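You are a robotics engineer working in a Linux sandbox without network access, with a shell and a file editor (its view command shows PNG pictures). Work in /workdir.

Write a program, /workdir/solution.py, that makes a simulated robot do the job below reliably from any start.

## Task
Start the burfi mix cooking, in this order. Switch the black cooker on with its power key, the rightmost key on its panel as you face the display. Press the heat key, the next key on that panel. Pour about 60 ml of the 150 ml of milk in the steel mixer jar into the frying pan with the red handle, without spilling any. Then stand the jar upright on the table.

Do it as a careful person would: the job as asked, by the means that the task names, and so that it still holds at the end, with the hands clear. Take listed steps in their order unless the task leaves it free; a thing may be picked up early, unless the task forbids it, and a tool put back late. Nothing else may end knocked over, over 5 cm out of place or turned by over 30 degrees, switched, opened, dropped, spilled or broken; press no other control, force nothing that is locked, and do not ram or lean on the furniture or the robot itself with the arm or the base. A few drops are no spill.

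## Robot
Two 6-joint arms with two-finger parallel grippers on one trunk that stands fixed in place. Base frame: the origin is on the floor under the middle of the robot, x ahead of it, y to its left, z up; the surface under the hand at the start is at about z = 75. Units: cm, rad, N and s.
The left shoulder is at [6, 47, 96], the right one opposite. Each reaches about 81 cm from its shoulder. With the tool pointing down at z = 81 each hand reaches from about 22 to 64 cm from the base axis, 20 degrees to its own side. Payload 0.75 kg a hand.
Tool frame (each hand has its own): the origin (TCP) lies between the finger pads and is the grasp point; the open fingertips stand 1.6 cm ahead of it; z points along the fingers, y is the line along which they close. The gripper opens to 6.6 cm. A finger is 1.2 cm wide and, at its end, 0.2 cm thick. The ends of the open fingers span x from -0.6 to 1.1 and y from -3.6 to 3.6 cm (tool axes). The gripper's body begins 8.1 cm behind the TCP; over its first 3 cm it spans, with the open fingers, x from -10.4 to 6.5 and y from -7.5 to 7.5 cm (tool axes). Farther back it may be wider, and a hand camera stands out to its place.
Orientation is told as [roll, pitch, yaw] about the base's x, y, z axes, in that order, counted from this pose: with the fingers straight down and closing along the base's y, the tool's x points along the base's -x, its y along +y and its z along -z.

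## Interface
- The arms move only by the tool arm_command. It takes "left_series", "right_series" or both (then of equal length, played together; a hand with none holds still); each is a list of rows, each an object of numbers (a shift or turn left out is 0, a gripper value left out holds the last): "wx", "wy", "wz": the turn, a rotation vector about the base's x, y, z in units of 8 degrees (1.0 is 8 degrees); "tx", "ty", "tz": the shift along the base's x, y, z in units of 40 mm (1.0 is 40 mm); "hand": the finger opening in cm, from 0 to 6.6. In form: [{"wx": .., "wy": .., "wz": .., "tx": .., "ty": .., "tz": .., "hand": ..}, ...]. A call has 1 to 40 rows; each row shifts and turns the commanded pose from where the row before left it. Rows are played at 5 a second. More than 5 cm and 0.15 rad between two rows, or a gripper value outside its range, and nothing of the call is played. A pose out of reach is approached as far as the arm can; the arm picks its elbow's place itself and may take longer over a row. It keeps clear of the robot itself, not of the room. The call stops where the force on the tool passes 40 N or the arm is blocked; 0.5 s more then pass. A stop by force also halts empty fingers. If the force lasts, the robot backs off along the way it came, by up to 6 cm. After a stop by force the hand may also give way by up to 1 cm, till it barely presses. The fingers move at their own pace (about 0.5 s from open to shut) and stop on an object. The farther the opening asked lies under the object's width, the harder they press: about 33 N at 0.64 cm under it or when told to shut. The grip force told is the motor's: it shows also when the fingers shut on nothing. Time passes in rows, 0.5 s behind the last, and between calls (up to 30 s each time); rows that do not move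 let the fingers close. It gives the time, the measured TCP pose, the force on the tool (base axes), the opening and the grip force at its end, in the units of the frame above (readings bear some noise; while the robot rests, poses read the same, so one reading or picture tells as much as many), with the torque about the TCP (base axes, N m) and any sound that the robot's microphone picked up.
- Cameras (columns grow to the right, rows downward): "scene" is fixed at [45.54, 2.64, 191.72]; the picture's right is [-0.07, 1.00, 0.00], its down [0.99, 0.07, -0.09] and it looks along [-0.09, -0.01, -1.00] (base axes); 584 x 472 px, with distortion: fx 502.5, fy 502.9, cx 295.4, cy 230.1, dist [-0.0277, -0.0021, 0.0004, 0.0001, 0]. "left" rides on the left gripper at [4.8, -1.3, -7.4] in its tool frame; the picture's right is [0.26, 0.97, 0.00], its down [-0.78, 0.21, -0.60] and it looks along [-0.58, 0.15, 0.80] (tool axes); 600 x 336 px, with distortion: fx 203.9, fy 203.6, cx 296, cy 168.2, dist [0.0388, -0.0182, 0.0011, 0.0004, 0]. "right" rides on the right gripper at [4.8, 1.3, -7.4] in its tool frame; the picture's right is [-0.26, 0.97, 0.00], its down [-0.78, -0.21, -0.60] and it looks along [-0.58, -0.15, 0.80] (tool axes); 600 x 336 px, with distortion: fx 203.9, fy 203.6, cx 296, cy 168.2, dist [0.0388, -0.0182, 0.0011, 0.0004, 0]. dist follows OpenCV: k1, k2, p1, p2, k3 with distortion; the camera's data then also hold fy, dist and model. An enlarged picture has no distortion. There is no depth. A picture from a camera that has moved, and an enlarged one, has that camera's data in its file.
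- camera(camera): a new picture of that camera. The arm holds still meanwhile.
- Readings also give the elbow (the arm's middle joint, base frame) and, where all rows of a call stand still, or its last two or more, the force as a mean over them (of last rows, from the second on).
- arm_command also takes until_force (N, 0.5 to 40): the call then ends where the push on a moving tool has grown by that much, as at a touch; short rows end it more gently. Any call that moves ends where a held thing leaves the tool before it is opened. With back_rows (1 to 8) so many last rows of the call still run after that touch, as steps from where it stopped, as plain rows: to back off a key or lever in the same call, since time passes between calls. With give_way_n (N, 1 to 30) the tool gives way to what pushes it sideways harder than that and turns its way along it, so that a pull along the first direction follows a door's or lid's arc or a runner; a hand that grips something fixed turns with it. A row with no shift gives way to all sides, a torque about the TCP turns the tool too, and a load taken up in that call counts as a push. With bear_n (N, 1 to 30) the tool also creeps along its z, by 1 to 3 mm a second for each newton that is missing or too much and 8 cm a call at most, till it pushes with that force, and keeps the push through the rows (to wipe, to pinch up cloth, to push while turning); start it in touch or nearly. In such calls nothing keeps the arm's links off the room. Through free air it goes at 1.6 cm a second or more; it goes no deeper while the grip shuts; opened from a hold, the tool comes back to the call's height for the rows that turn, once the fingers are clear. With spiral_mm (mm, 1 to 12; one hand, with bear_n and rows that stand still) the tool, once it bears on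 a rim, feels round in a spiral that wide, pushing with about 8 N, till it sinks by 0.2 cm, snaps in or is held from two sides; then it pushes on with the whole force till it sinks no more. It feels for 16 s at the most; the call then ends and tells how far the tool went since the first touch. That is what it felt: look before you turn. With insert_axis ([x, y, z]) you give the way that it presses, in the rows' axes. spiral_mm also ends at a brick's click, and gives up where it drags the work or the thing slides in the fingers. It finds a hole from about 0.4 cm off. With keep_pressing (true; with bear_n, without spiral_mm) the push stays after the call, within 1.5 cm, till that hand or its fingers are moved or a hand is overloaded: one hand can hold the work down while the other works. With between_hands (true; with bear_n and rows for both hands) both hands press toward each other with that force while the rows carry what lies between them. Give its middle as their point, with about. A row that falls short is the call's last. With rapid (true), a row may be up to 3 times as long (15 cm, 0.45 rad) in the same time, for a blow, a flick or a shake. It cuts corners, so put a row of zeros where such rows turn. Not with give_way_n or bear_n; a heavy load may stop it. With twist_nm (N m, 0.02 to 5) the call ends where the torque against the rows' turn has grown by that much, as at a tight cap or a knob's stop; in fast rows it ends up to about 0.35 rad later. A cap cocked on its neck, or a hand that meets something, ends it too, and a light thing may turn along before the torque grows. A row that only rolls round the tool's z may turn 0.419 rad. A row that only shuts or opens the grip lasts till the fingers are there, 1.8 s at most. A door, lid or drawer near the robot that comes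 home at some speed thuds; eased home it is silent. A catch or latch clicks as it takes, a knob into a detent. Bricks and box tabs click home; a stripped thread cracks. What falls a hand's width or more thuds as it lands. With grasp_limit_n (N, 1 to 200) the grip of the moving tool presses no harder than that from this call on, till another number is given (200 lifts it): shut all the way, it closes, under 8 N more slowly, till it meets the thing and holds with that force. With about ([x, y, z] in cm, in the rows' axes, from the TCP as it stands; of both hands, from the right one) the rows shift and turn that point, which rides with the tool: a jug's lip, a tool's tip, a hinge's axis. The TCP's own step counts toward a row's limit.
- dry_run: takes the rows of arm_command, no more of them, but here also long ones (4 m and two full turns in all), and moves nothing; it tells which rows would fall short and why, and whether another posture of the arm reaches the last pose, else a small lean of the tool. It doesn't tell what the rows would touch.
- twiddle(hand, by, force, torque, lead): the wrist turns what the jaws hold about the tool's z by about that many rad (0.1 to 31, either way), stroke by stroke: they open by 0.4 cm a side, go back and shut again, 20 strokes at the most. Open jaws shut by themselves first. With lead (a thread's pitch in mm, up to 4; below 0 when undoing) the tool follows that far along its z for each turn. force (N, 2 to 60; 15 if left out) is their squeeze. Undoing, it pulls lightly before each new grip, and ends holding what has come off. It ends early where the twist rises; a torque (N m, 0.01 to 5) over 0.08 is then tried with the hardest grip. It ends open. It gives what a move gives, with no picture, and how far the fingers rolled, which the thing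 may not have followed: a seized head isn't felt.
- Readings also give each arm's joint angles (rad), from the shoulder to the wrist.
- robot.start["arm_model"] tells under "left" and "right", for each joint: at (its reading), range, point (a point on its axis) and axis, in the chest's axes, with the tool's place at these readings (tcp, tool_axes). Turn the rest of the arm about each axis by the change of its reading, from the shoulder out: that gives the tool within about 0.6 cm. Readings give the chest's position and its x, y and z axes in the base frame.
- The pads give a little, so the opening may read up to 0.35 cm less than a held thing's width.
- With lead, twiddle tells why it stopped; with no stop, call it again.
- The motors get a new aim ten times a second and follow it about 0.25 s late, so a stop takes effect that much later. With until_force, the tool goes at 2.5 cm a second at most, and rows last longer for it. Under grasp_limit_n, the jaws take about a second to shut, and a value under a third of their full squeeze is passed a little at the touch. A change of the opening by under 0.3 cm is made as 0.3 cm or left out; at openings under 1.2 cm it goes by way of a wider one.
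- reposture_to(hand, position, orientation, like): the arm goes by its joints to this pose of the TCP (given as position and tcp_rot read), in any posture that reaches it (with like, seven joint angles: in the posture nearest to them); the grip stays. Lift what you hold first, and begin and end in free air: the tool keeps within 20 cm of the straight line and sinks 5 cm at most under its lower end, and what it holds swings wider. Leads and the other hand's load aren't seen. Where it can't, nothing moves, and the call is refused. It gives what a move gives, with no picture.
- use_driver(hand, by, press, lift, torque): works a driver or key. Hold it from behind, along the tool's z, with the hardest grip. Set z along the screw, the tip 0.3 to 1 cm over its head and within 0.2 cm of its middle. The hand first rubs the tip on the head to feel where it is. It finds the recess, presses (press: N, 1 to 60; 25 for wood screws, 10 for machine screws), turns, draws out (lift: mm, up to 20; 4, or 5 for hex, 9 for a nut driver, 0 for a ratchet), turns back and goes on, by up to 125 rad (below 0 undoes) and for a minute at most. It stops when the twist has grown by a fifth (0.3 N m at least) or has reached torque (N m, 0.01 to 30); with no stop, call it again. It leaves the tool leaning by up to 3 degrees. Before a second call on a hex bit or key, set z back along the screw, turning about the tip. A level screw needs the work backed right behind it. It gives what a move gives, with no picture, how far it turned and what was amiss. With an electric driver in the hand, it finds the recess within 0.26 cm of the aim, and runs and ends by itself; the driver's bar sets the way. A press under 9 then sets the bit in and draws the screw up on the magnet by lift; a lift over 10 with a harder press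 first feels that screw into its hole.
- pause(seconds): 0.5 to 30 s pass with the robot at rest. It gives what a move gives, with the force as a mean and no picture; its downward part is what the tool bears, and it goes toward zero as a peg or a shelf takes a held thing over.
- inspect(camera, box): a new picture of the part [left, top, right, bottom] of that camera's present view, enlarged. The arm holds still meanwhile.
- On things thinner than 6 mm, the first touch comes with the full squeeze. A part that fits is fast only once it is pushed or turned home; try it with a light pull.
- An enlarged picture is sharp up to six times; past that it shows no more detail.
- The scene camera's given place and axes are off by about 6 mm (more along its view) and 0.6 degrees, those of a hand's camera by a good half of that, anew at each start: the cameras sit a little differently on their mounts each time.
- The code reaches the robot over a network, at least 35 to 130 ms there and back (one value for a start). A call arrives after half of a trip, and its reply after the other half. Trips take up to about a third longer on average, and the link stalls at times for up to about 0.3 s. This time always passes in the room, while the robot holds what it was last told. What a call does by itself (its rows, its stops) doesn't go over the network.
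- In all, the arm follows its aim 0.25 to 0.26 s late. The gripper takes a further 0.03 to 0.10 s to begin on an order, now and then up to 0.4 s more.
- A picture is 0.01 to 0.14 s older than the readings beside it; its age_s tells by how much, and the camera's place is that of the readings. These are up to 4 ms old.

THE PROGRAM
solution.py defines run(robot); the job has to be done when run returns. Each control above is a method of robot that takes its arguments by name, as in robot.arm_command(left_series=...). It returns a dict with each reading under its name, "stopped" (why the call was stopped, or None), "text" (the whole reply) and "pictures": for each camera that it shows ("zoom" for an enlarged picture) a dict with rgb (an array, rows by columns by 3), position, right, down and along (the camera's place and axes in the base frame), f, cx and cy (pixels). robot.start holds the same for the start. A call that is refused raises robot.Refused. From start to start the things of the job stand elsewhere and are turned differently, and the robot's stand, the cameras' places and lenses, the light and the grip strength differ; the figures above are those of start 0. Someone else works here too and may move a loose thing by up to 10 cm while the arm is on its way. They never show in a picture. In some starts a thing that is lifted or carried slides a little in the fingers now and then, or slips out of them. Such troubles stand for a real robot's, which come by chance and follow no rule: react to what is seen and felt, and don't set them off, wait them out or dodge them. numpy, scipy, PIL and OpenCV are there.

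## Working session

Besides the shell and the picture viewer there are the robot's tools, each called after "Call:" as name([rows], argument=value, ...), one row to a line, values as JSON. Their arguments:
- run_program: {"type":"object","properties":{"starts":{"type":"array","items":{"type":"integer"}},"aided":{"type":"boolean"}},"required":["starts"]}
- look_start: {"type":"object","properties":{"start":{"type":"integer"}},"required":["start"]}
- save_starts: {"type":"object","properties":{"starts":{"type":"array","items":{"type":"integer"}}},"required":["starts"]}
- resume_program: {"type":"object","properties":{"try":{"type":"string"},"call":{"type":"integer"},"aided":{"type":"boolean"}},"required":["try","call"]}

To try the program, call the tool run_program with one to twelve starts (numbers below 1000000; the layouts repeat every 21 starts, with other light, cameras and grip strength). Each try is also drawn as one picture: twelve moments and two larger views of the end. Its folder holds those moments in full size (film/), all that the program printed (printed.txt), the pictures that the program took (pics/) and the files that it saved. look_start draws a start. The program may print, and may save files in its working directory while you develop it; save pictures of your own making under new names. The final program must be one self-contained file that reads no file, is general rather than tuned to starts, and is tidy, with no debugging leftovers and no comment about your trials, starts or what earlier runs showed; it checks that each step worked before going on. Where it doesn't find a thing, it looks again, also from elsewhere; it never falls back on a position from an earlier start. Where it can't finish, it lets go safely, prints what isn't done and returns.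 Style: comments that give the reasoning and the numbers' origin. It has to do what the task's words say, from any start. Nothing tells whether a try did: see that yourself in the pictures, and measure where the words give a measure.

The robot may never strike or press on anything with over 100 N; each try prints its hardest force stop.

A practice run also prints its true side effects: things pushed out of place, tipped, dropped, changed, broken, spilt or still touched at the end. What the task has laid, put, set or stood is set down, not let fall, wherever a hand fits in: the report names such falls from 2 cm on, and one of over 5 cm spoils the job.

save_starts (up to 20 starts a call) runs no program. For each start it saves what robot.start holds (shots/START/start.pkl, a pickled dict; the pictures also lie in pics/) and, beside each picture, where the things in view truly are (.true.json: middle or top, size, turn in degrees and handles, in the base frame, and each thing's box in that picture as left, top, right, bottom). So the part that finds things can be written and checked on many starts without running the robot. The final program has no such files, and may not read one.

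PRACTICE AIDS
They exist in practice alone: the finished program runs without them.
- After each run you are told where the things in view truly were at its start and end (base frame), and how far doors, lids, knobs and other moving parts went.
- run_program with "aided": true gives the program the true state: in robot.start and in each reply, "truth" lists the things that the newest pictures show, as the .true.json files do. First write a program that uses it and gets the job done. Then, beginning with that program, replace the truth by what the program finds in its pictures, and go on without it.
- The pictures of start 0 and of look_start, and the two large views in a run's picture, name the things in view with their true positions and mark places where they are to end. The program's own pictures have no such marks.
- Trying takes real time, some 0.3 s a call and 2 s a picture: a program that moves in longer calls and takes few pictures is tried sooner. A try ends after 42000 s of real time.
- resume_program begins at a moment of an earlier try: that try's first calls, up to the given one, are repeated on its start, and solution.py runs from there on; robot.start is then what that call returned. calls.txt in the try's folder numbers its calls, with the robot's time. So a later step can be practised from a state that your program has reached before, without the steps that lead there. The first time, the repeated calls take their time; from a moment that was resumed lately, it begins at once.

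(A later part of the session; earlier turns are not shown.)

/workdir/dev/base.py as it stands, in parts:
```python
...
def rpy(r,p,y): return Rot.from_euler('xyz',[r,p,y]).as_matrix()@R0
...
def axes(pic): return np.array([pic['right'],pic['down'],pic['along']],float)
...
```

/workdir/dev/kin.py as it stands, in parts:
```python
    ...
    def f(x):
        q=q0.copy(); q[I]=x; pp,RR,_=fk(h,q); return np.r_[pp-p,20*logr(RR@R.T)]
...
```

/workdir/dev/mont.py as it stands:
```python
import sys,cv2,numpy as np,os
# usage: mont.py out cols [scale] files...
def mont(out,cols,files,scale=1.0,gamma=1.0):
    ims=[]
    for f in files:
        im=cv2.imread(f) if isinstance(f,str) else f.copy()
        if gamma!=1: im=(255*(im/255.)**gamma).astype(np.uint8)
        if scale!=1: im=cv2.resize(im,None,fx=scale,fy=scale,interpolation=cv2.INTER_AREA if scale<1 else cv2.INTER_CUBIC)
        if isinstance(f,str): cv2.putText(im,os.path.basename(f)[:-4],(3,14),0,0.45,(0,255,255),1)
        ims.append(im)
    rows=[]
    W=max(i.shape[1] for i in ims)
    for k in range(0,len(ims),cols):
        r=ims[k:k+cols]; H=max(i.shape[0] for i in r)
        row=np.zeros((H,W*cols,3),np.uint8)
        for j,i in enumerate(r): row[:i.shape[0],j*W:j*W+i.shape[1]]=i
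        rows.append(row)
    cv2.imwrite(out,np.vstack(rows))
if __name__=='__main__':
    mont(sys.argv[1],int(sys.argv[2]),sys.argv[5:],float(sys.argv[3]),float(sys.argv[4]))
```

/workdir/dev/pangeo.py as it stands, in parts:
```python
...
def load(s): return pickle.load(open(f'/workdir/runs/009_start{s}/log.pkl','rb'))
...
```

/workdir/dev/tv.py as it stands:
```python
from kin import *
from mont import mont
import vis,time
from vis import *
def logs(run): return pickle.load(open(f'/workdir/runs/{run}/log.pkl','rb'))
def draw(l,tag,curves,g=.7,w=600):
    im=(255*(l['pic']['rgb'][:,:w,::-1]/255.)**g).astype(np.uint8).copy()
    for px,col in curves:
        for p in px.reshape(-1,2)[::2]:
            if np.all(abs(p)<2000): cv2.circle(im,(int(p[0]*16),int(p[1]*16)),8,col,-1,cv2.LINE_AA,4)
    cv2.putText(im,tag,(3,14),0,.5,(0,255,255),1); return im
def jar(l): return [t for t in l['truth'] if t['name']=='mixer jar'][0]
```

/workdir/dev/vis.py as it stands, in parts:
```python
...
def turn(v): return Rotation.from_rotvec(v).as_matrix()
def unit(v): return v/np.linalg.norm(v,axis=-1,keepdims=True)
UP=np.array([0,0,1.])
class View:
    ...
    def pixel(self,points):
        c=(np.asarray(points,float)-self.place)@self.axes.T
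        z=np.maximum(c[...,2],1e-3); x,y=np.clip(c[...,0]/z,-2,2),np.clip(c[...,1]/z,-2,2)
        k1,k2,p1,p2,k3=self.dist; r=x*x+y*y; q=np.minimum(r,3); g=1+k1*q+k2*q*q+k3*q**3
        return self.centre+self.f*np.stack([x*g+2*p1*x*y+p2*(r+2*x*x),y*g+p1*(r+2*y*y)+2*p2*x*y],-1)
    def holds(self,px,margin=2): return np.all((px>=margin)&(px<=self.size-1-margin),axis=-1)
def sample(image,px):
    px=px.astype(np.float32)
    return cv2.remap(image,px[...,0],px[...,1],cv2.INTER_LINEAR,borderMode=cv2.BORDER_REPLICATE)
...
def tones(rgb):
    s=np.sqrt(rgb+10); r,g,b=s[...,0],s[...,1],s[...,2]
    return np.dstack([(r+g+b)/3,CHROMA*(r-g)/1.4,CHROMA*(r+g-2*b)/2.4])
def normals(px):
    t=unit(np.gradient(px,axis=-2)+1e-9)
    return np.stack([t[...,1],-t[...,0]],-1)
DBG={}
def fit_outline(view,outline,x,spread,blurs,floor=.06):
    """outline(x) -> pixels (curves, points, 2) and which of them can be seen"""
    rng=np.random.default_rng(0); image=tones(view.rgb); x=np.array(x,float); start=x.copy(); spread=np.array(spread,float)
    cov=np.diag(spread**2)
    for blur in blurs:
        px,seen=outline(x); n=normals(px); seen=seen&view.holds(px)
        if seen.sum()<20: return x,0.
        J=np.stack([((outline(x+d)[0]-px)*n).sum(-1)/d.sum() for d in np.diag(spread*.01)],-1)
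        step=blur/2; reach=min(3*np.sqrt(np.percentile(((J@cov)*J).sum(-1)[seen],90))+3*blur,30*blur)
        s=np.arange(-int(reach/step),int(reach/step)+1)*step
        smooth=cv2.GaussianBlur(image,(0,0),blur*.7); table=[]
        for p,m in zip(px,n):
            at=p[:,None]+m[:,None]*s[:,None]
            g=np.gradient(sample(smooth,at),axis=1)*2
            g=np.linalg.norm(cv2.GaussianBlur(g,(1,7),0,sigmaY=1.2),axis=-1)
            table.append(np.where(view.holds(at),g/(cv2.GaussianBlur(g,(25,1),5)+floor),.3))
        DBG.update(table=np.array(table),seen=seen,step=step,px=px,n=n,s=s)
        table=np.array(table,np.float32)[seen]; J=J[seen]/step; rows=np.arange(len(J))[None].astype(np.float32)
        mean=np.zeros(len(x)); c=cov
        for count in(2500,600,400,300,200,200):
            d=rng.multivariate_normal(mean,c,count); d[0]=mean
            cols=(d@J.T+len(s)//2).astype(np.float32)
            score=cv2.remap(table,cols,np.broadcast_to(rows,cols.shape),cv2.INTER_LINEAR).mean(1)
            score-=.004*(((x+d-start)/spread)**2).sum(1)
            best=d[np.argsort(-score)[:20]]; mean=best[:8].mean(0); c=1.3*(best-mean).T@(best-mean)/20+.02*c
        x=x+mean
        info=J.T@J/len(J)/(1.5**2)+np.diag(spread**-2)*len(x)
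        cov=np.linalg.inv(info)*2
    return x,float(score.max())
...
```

View /workdir/view/a.png

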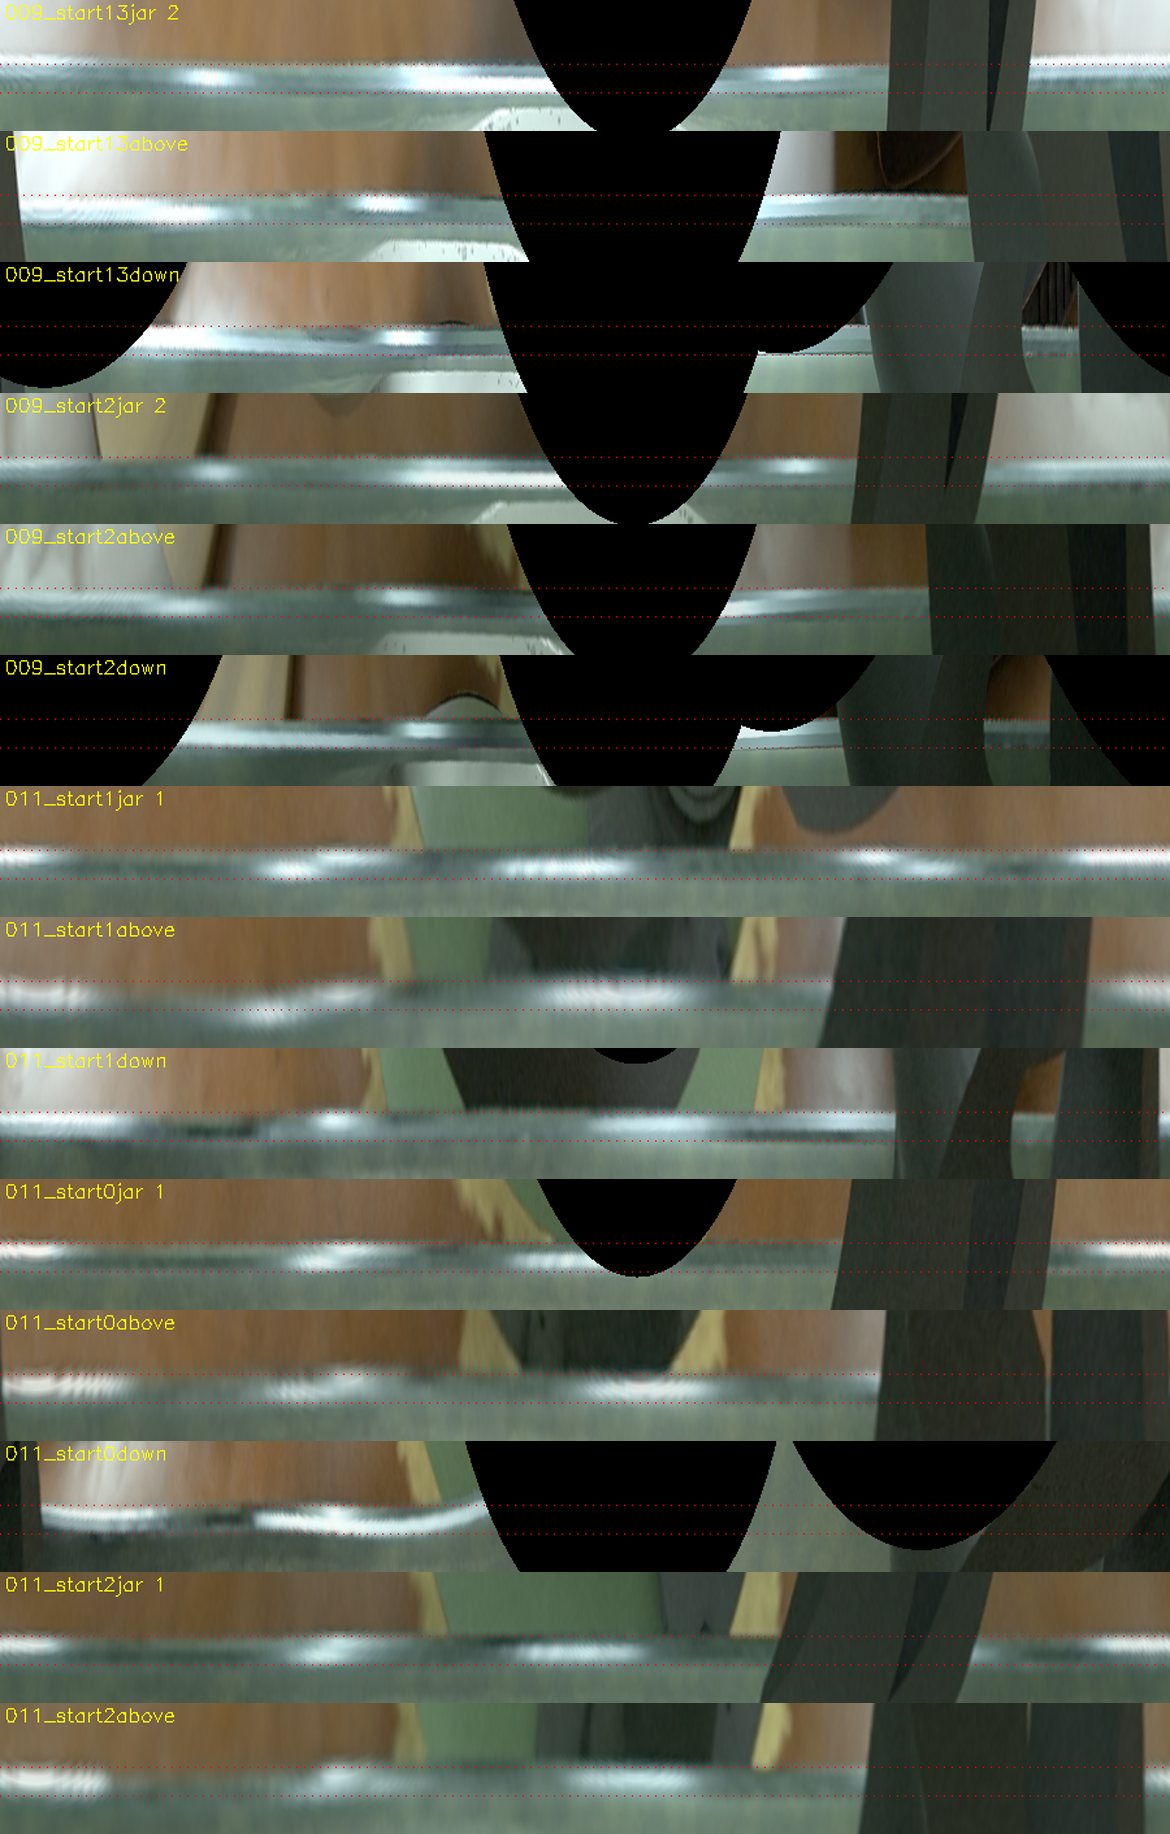

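```bash
cd /workdir/dev; python3 - <<'EOF'
s=open('vis.py').read()
a=s.index('def fit_outline'); 
s=s[:a]+'''def fit_outline(view,outline,guess,spread,blurs,floor=.06):
    """outline(x) -> pixels (curves, points, 2) and which of them can be seen"""
    rng=np.random.default_rng(0); image=tones(view.rgb); guess=np.array(guess,float); spread=np.array(spread,float); dims=len(guess)
    def improve(x,smooth,blur,wide):
        px,seen=outline(x); n=normals(px); inside=seen&view.holds(px)
        if inside.sum()<20: return [(0.,x)]
        J=np.stack([((outline(x+d)[0]-px)*n).sum(-1)/d.sum() for d in np.diag(spread*.01)],-1)
        one_px=np.linalg.cholesky(np.linalg.inv(J[inside].T@J[inside]/inside.sum()+np.diag((blur/spread)**2))/dims)
        step=blur/2; reach=np.percentile(np.linalg.norm(J[inside]*spread,axis=1),90)*2.5*wide+9*blur
        s=np.arange(-int(reach/step),int(reach/step)+1)*step; table=[]
        for p,m in zip(px,n):
            at=p[:,None]+m[:,None]*s[:,None]
            g=np.gradient(sample(smooth,at),axis=1)*2
            g=np.linalg.norm(cv2.GaussianBlur(g,(1,7),0,sigmaY=1.2),axis=-1)
            table.append(np.where(view.holds(at),g/(cv2.GaussianBlur(g,(25,1),5)+floor),.6))
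        table=np.array(table,np.float32)[seen]; J=J[seen]/step; rows=np.arange(len(J),dtype=np.float32)
        def score(d):
            cols=(d@J.T+len(s)//2).astype(np.float32)
            edge=cv2.remap(table,cols,np.broadcast_to(rows,cols.shape),cv2.INTER_LINEAR).mean(1)
            return edge-.004*(((x+d-guess)/spread)**2).sum(1)
        d=rng.normal(size=(3000,dims))*spread if wide else rng.normal(size=(500,dims))@one_px.T*2.5*blur
        d[0]=0; d=d[np.argsort(-score(d))[:40 if wide else 8]]
        for size in blur*np.geomspace(1.5,.12,10):
            tries=d[:,None]+size*rng.normal(size=(len(d),16,dims))@one_px.T; tries[:,0]=d
            q=score(tries.reshape(-1,dims)).reshape(len(d),-1); d=tries[np.arange(len(d)),q.argmax(1)]
        found=[]
        for i in np.argsort(-q.max(1)):
            if all(np.sqrt(np.mean((J@(x+d[i]-y))**2))>2 for _,y in found): found.append((q[i].max(),x+d[i]))
        return found[:5 if wide else 1]
    found=[(0.,guess)]
    for k,blur in enumerate(blurs):
        smooth=cv2.GaussianBlur(image,(0,0),blur*.7)
        found=sorted((f for _,x in found for f in improve(x,smooth,blur,k==0)),key=lambda f:-f[0])[:max(1,2*(len(blurs)-k)-3)]
    return found[0][1],float(found[0][0])
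RIM_R,BEAD=4.935,.115
WALL_R,TAPER,DEPTH=4.82,.088,6.8
ANG=np.linspace(0,2*np.pi,160,endpoint=False); RING=np.c_[np.cos(ANG),np.sin(ANG),0*ANG]
def fit_rim(view,centre,axes,shift,lean,blurs=(6,3,1.6,1.),hinge=None):
    hinge=centre if hinge is None else hinge
    def pose(x):
        R=turn(axes[:,:2]@x[3:]); return hinge+x[:3]+R@(centre-hinge),R@axes
    def outline(x):
        c,A=pose(x); P=c+RIM_R*RING@A.T
        out=unit(np.cross(np.cross(A[:,2],RING@A.T),P-view.place))
        return view.pixel(np.array([P+BEAD*out,P-BEAD*out])),np.ones((2,len(P)),bool)
    x,q=fit_outline(view,outline,np.zeros(5),[shift]*3+[lean]*2,blurs); DBG['rim']=outline(x)[0]
    return *pose(x),q
def shore(level,slope):
    k=RING[:,:2]@slope; z=np.maximum((level+WALL_R*k)/(1-TAPER*k),-DEPTH)
    xy=RING[:,:2]*(WALL_R+TAPER*z)[:,None]; dry=z-level-xy@slope
    return np.c_[xy+np.outer(dry,slope/(slope@slope+1e-6)),z]
def fit_milk(view,centre,axes,level,slope,dl,ds,blurs=(4,2,1.2,1.)):
    eye=(view.place-centre)@axes
    def outline(x):
        P=shore(x[0],x[1:3]); mouth=P+(eye-P)*(-P[:,2:]/(eye[2]-P[:,2:]))
        return view.pixel(centre+P@axes.T)[None],(np.hypot(*mouth[:,:2].T)<WALL_R-.25)[None]
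    x,q=fit_outline(view,outline,np.r_[level,slope],[dl,ds,ds],blurs); DBG['milk']=outline(x)
    return x,q
def volume(level,slope):
    z=(np.arange(100)+.5)*-DEPTH/100; r=WALL_R+TAPER*z
    c=np.clip((z-level)/(r*(np.hypot(*slope)+1e-3)),-1,1)
    return float((r*r*(np.arccos(c)-c*np.sqrt(1-c*c))).mean()*DEPTH)
def level_of(ml,slope):
    lv=np.linspace(-14,0,57); return float(np.interp(ml,[volume(l,slope) for l in lv],lv))
'''
open('vis.py','w').write(s)
EOF
cat > t9.py <<'EOF'
from tv import *
ims=[]; data=[]
for run in [f'009_start{s}' for s in (0,2,9,10,13,14,17,19)]:
    L={l['tag']:l for l in logs(run)}; rel=None
    for t in ('jar 1','jar 2','above','down','lifted','28'):
        l=L[t]; v=View(l['pic']); top=np.array(jar(l)['centre'])+[0,0,4.99]; p=np.array(l['read']['left_position']); R=rpy(*l['read']['left_tcp_rot']); t0=time.time()
        if t=='jar 1': c,A,q=fit_rim(v,top,np.eye(3),.8,.05,(10,5,2.5,1.4,1))
        elif t in('jar 2','above','down'): c,A,q=fit_rim(v,c,A,.35,.025)
        else:
            c,A=p+R@rel[0],R@rel[1]; c,A,q=fit_rim(v,c,A,.35,.07 if t=='lifted' else .03,hinge=p+R@[0,0,-1.5])
        rel=(c-p)@R,R.T@A
        g=A[2] if t in('lifted','28') else UP
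        if t=='28': g=A.T@gup
        sl=-g[:2]/g[2]; x,qm=fit_milk(v,c,A,level_of(140,sl),sl,.3,.06 if t in('lifted','28') else .02)
        n=unit(np.r_[-x[1:],1]); gup=A@n
        print(run[4:],t,rel[0].round(2),np.degrees(rel[1][:2,2]).round(1),round(q,2),'milk',x.round(3),round(qm,2),'V',round(volume(x[0],x[1:]),1),'tilt',np.degrees(np.arccos(n[2])).round(1),jar(l)['tilt'],round(time.time()-t0,2))
        data.append((run,t,l['pic'],c,A,x))
        if t in('lifted','28'): px,seen=DBG['milk']; ims.append(draw(l,f'{run} {t}',[(DBG['rim'],(0,0,255)),(px[seen],(255,0,255))],w=480))
mont('/workdir/view/a.png',4,ims); pickle.dump(data,open('/tmp/fits.pkl','wb'))
EOF
python3 t9.py
```

```text
start0 jar 1 [-3.34 -0.68 14.4 ] [-4.5  1.7] 1.3 milk [-4.429 -0.03   0.007] 1.63 V 139.4 tilt 1.8 0 0.1
start0 jar 2 [-1.23 -1.06  6.94] [-4.5  1.4] 1.15 milk [-4.403 -0.024  0.013] 1.66 V 141.1 tilt 1.6 0 0.08
start0 above [ 0.13 -5.06  3.92] [-3.2  0.7] 1.06 milk [-4.488 -0.031 -0.027] 1.33 V 135.8 tilt 2.4 0 0.09
start0 down [-0.13 -4.77 -1.33] [-3.6  0.8] 1.09 milk [-4.462 -0.012 -0.   ] 1.37 V 137.5 tilt 0.7 0 0.11
start0 lifted [ 0.24 -4.92 -0.7 ] [-2.8 -7.2] 1.12 milk [-4.718 -0.012 -0.242] 1.12 V 122.4 tilt 13.6 11 0.11
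start0 28 [ 0.13 -4.81 -0.25] [-4.6 -8.4] 0.99 milk [-4.827  0.345 -0.636] 1.02 V 124.0 tilt 35.9 37 0.11
start2 jar 1 [-5.32 -0.13 13.98] [ 0.1 -0.1] 1.41 milk [-4.436 -0.034  0.001] 1.68 V 139.0 tilt 1.9 0 0.08
start2 jar 2 [-1.85 -1.11  6.27] [-0.5  0.3] 1.2 milk [-4.457 -0.011  0.031] 1.71 V 137.7 tilt 1.9 0 0.07
start2 above [-0.13 -4.86  3.29] [ 0.3 -0.4] 1.06 milk [-4.461 -0.045 -0.005] 1.36 V 137.5 tilt 2.6 0 0.07
start2 down [ 0.08 -4.91 -1.89] [-0.5 -0.7] 0.98 milk [-4.483 -0.011 -0.013] 1.34 V 136.1 tilt 1.0 0 0.11
start2 lifted [ 0.81 -4.77 -1.52] [ 1.5 -5.4] 1.06 milk [-4.58  -0.008 -0.114] 0.96 V 130.3 tilt 6.5 6 0.11
start2 28 [ 0.77 -4.85 -1.5 ] [ 0.9 -6.1] 1.01 milk [-4.656  0.193 -0.537] 0.96 V 129.5 tilt 29.7 30 0.11
start9 jar 1 [-4.65 -0.09 14.01] [-0.8  0. ] 1.43 milk [-4.406 -0.037  0.002] 1.75 V 140.9 tilt 2.1 0 0.08
start9 jar 2 [-1.86 -1.18  6.06] [-1.   0.3] 1.25 milk [-4.453 -0.017  0.015] 1.82 V 137.9 tilt 1.3 0 0.09
start9 above [ 0.05 -5.02  2.96] [ 0.1 -0.2] 1.1 milk [-4.466 -0.053 -0.01 ] 1.38 V 137.1 tilt 3.1 0 0.08
start9 down [-0.14 -5.05 -2.31] [-0.8 -0.3] 0.9 milk [-4.481 -0.005 -0.011] 1.37 V 136.3 tilt 0.7 0 0.11
start9 lifted [ 0.18 -4.83 -1.69] [ 0.4 -6.5] 1.08 milk [-4.579 -0.005 -0.148] 1.19 V 130.5 tilt 8.4 8 0.11
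start9 28 [ 0.13 -4.9  -1.72] [ 0.4 -6.8] 0.99 milk [-4.711  0.222 -0.565] 0.84 V 127.0 tilt 31.3 33 0.11
start10 jar 1 [-4.02 -1.8  13.54] [-0.6  2.8] 1.34 milk [-4.435 -0.037 -0.007] 1.58 V 139.1 tilt 2.2 0 0.08
start10 jar 2 [-1.56 -2.24  5.58] [0.1 2.6] 1.1 milk [-4.402 -0.036 -0.001] 1.54 V 141.0 tilt 2.1 0 0.07
start10 above [-0.01 -5.95  2.44] [0.9 2.4] 1.04 milk [-4.463 -0.04  -0.   ] 1.23 V 137.3 tilt 2.3 0 0.09
start10 down [ 0.07 -5.52 -2.57] [0.6 1.5] 0.86 milk [-4.464 -0.025 -0.012] 1.26 V 137.3 tilt 1.6 0 0.1
start10 lifted [ 0.74 -5.21 -1.85] [ 0.7 -4.7] 0.84 milk [-4.397  0.009 -0.13 ] 1.04 V 141.6 tilt 7.4 9 0.11
start10 28 [ 0.72 -5.27 -1.89] [ 1.3 -5.8] 0.84 milk [-4.382  0.208 -0.473] 0.9 V 145.6 tilt 27.4 30 0.12
start13 jar 1 [-5.11 -1.46 13.83] [1.3 2.1] 1.37 milk [-4.427 -0.016  0.031] 1.79 V 139.5 tilt 2.0 0 0.08
start13 jar 2 [-1.79 -1.69  6.48] [0.2 0.4] 1.19 milk [-4.461  0.036 -0.011] 1.73 V 137.4 tilt 2.2 0 0.07
start13 above [ 0.32 -5.32  3.44] [ 2.2 -0.1] 1.1 milk [-4.526 -0.047 -0.039] 1.23 V 133.5 tilt 3.5 0 0.08
start13 down [ 0.34 -5.18 -1.57] [1.3 0.8] 1.03 milk [-4.441 -0.011  0.011] 1.36 V 138.7 tilt 0.9 0 0.11
start13 lifted [ 0.64 -4.57 -1.08] [ 2.6 -5.2] 1.14 milk [-4.452 -0.001 -0.122] 1.27 V 138.2 tilt 7.0 7 0.12
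start13 28 [ 0.62 -4.6  -1.03] [ 2.5 -4.9] 1.15 milk [-4.457  0.161 -0.465] 1.37 V 140.6 tilt 26.2 28 0.09
start14 jar 1 [-4.51 -0.48 13.77] [-0.5  1.1] 1.46 milk [-4.417 -0.032  0.029] 1.84 V 140.2 tilt 2.5 0 0.08
start14 jar 2 [-1.49 -1.09  6.41] [-1.1 -0.2] 1.27 milk [-4.428 -0.027  0.001] 2.04 V 139.5 tilt 1.6 0 0.07
start14 above [ 0.18 -4.97  3.34] [-0.2 -0.8] 1.12 milk [-4.509 -0.051 -0.031] 1.3 V 134.6 tilt 3.4 0 0.07
start14 down [ 0.13 -4.83 -1.79] [-1.1 -0.9] 1.0 milk [-4.522 -0.019 -0.025] 1.46 V 133.7 tilt 1.8 0 0.1
start14 lifted [ 0.75 -4.83 -1.32] [ 0.6 -5.2] 1.09 milk [-4.599 -0.013 -0.151] 1.19 V 129.2 tilt 8.6 7 0.1
start14 28 [ 0.79 -4.89 -1.34] [ 1.  -5.4] 1.03 milk [-4.921  0.232 -0.561] 0.7 V 114.9 tilt 31.3 31 0.12
start17 jar 1 [-6.85 -0.66 14.34] [ 5.7 -3.1] 1.42 milk [-4.414 -0.039  0.02 ] 1.64 V 140.4 tilt 2.5 0 0.08
start17 jar 2 [-2.52 -1.21  7.48] [ 4.6 -3.8] 1.37 milk [-4.422 -0.034  0.022] 1.7 V 139.9 tilt 2.3 0 0.08
start17 above [ 0.42 -4.8   5.01] [ 4.3 -4.9] 1.13 milk [-4.473 -0.024 -0.016] 1.48 V 136.8 tilt 1.7 0 0.07
start17 down [ 1.11 -5.22 -0.2 ] [ 3.9 -4.9] 1.05 milk [-4.515 -0.017 -0.029] 1.18 V 134.2 tilt 1.9 0 0.11
start17 lifted [ 0.56 -4.66 -0.23] [ 5.2 -5.7] 1.12 milk [-4.512  0.006 -0.056] 1.25 V 134.3 tilt 3.2 3 0.11
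start17 28 [ 0.55 -4.65 -0.16] [ 4.8 -4.7] 1.07 milk [-4.479 -0.018 -0.463] 1.33 V 138.9 tilt 24.9 26 0.09
start19 jar 1 [-5.92 -1.57 13.85] [3.8 1.1] 1.37 milk [-4.431 -0.02   0.024] 1.85 V 139.3 tilt 1.8 0 0.08
start19 jar 2 [-2.36 -1.79  6.46] [3.6 0.3] 1.34 milk [-4.433 -0.015  0.011] 1.85 V 139.2 tilt 1.1 0 0.07
start19 above [-0.27 -5.17  3.71] [ 4.1 -0.7] 1.13 milk [-4.427 -0.031 -0.002] 1.57 V 139.6 tilt 1.8 0 0.07
start19 down [ 0.24 -5.35 -1.47] [ 3.4 -0.7] 1.05 milk [-4.472  0.001 -0.006] 1.7 V 136.5 tilt 0.4 0 0.1
start19 lifted [ 0.4  -4.79 -1.06] [ 4.8 -5.3] 1.23 milk [-4.367  0.011 -0.065] 1.47 V 143.3 tilt 3.8 5 0.12
start19 28 [ 0.39 -4.74 -1.04] [ 4.4 -5. ] 1.17 milk [-4.472  0.099 -0.425] 1.53 V 139.1 tilt 23.6 25 0.1
```

View /workdir/view/a.png

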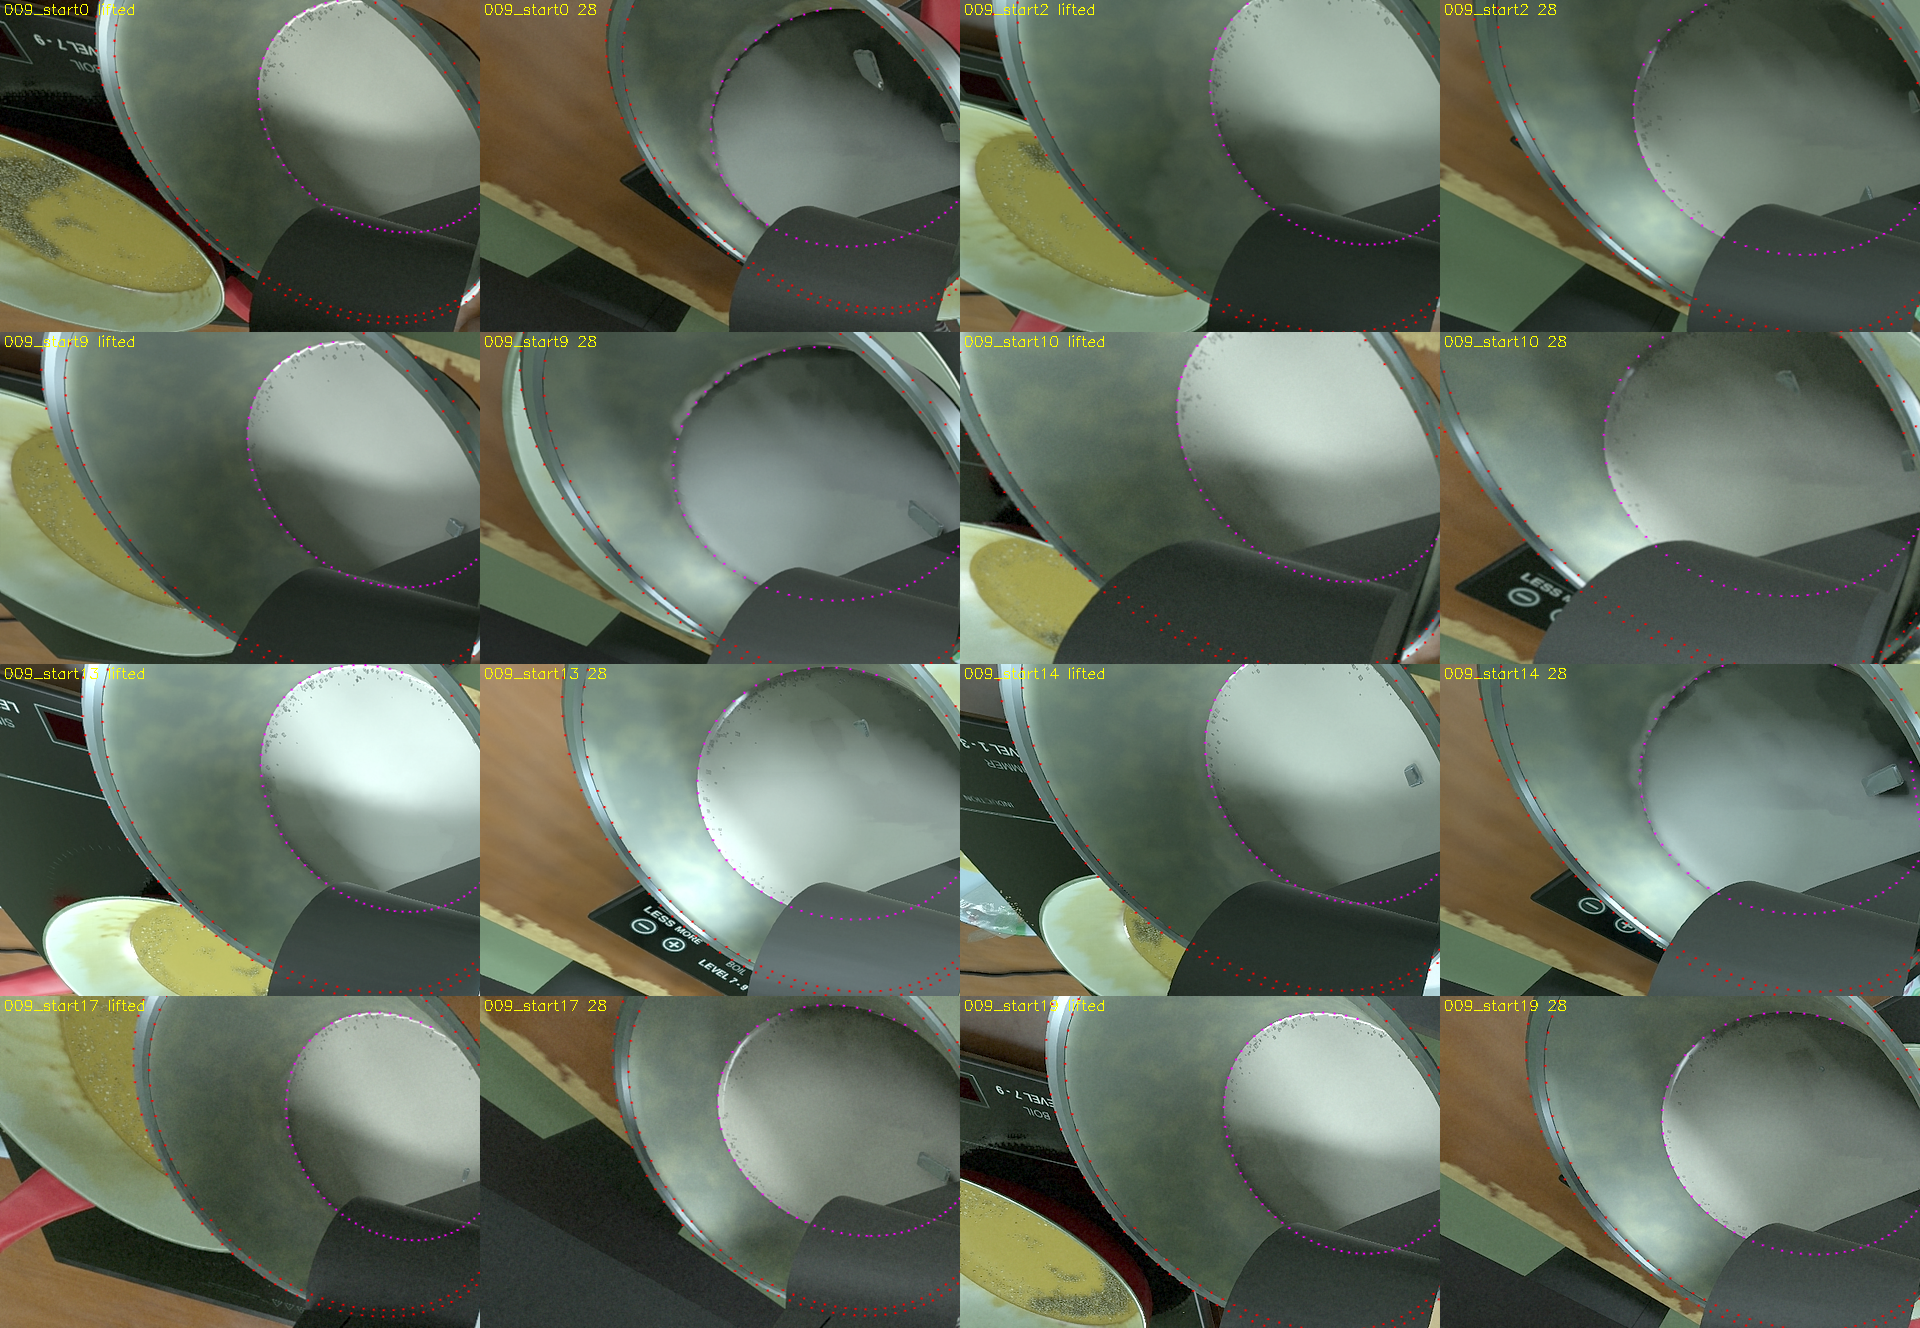

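```bash
cd /workdir/dev
cat > t10.py <<'EOF'
from tv import *
def circ(v,c,A,z,R):
    eye=(v.place-c)@A
    def outline(x):
        P=RING*x[1]+[0,0,x[0]]; mouth=P+(eye-P)*(-P[:,2:]/(eye[2]-P[:,2:]))
        return v.pixel(c+P@A.T)[None],(np.hypot(*mouth[:,:2].T)<4.6)[None]
    return fit_outline(v,outline,[z,R],[.3,.1],(3,1.5,1,1))
for run,t,pic,c,A,x in pickle.load(open('/tmp/fits.pkl','rb')):
    if t in('jar 1','down'): x,q=circ(View(pic),c,A,-4.45,4.43); print(run,t,x.round(3),round(q,2))
for run,tags in [(f'011_start{s}',('jar 1',)) for s in(0,1,2,3,5,9)]+[('008_start1',('jar 1','jar 2','jar after 1','jar after 2'))]:
    L={l['tag']:l for l in logs(run)}
    for t in tags:
        l=L[t]; v=View(l['pic']); top=np.array(jar(l)['centre'])+[0,0,4.99]
        c,A,q=fit_rim(v,top,np.eye(3),.8,.05,(10,5,2.5,1.4,1)); x,qm=circ(v,c,A,*((-6.3,4.25) if 'after' in t else (-4.45,4.43))); print(run,t,round(q,2),x.round(3),round(qm,2))
EOF
python3 t10.py
```

```text
009_start0 jar 1 [-4.586  4.463] 1.5
009_start0 down [-4.45  4.43] 1.29
009_start2 jar 1 [-4.567  4.452] 1.6
009_start2 down [-4.414  4.357] 1.01
009_start9 jar 1 [-4.663  4.472] 1.68
009_start9 down [-4.425  4.425] 1.06
009_start10 jar 1 [-4.655  4.468] 1.58
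009_start10 down [-4.583  4.413] 0.94
009_start13 jar 1 [-4.509  4.392] 1.22
009_start13 down [-4.521  4.46 ] 1.37
009_start14 jar 1 [-4.54  4.4 ] 1.42
009_start14 down [-4.573  4.376] 1.05
009_start17 jar 1 [-4.674  4.489] 1.54
009_start17 down [-4.709  4.418] 1.0
009_start19 jar 1 [-4.617  4.471] 1.55
009_start19 down [-4.431  4.417] 1.63
011_start0 jar 1 1.16 [-4.439  4.321] 0.92
011_start1 jar 1 1.33 [-4.511  4.337] 1.08
011_start2 jar 1 1.19 [-3.267  4.274] 1.09
011_start3 jar 1 1.14 [-4.73   4.235] 0.74
011_start5 jar 1 1.08 [-5.381  4.529] 1.0
011_start9 jar 1 1.18 [-4.393  4.618] 0.92
008_start1 jar 1 1.26 [-4.537  4.441] 1.63
008_start1 jar 2 1.37 [-4.564  4.453] 1.57
008_start1 jar after 1 1.3 [-6.363  4.245] 1.4
008_start1 jar after 2 1.36 [-6.521  4.275] 1.25
```

```bash
cd /workdir; ls; ls dev; nproc; free -g
```

```text
__pycache__
dev
pics
runs
shots
solution.py
start0
view
b.sh
base.py
e1.py
e2.py
e3.py
e4.py
e5.py
e6.py
e7.py
kin.py
mont.py
pangeo.py
plan6.py
showlog.py
summ.py
t1.py
t10.py
t2.py
t3.py
t4.py
t5.py
t6.py
t7.py
t8.py
t9.py
tv.py
vis.py
2
               total        used        free      shared  buff/cache   available
Mem:               3           0           3           0           0           3
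Swap:              0           0           0
```

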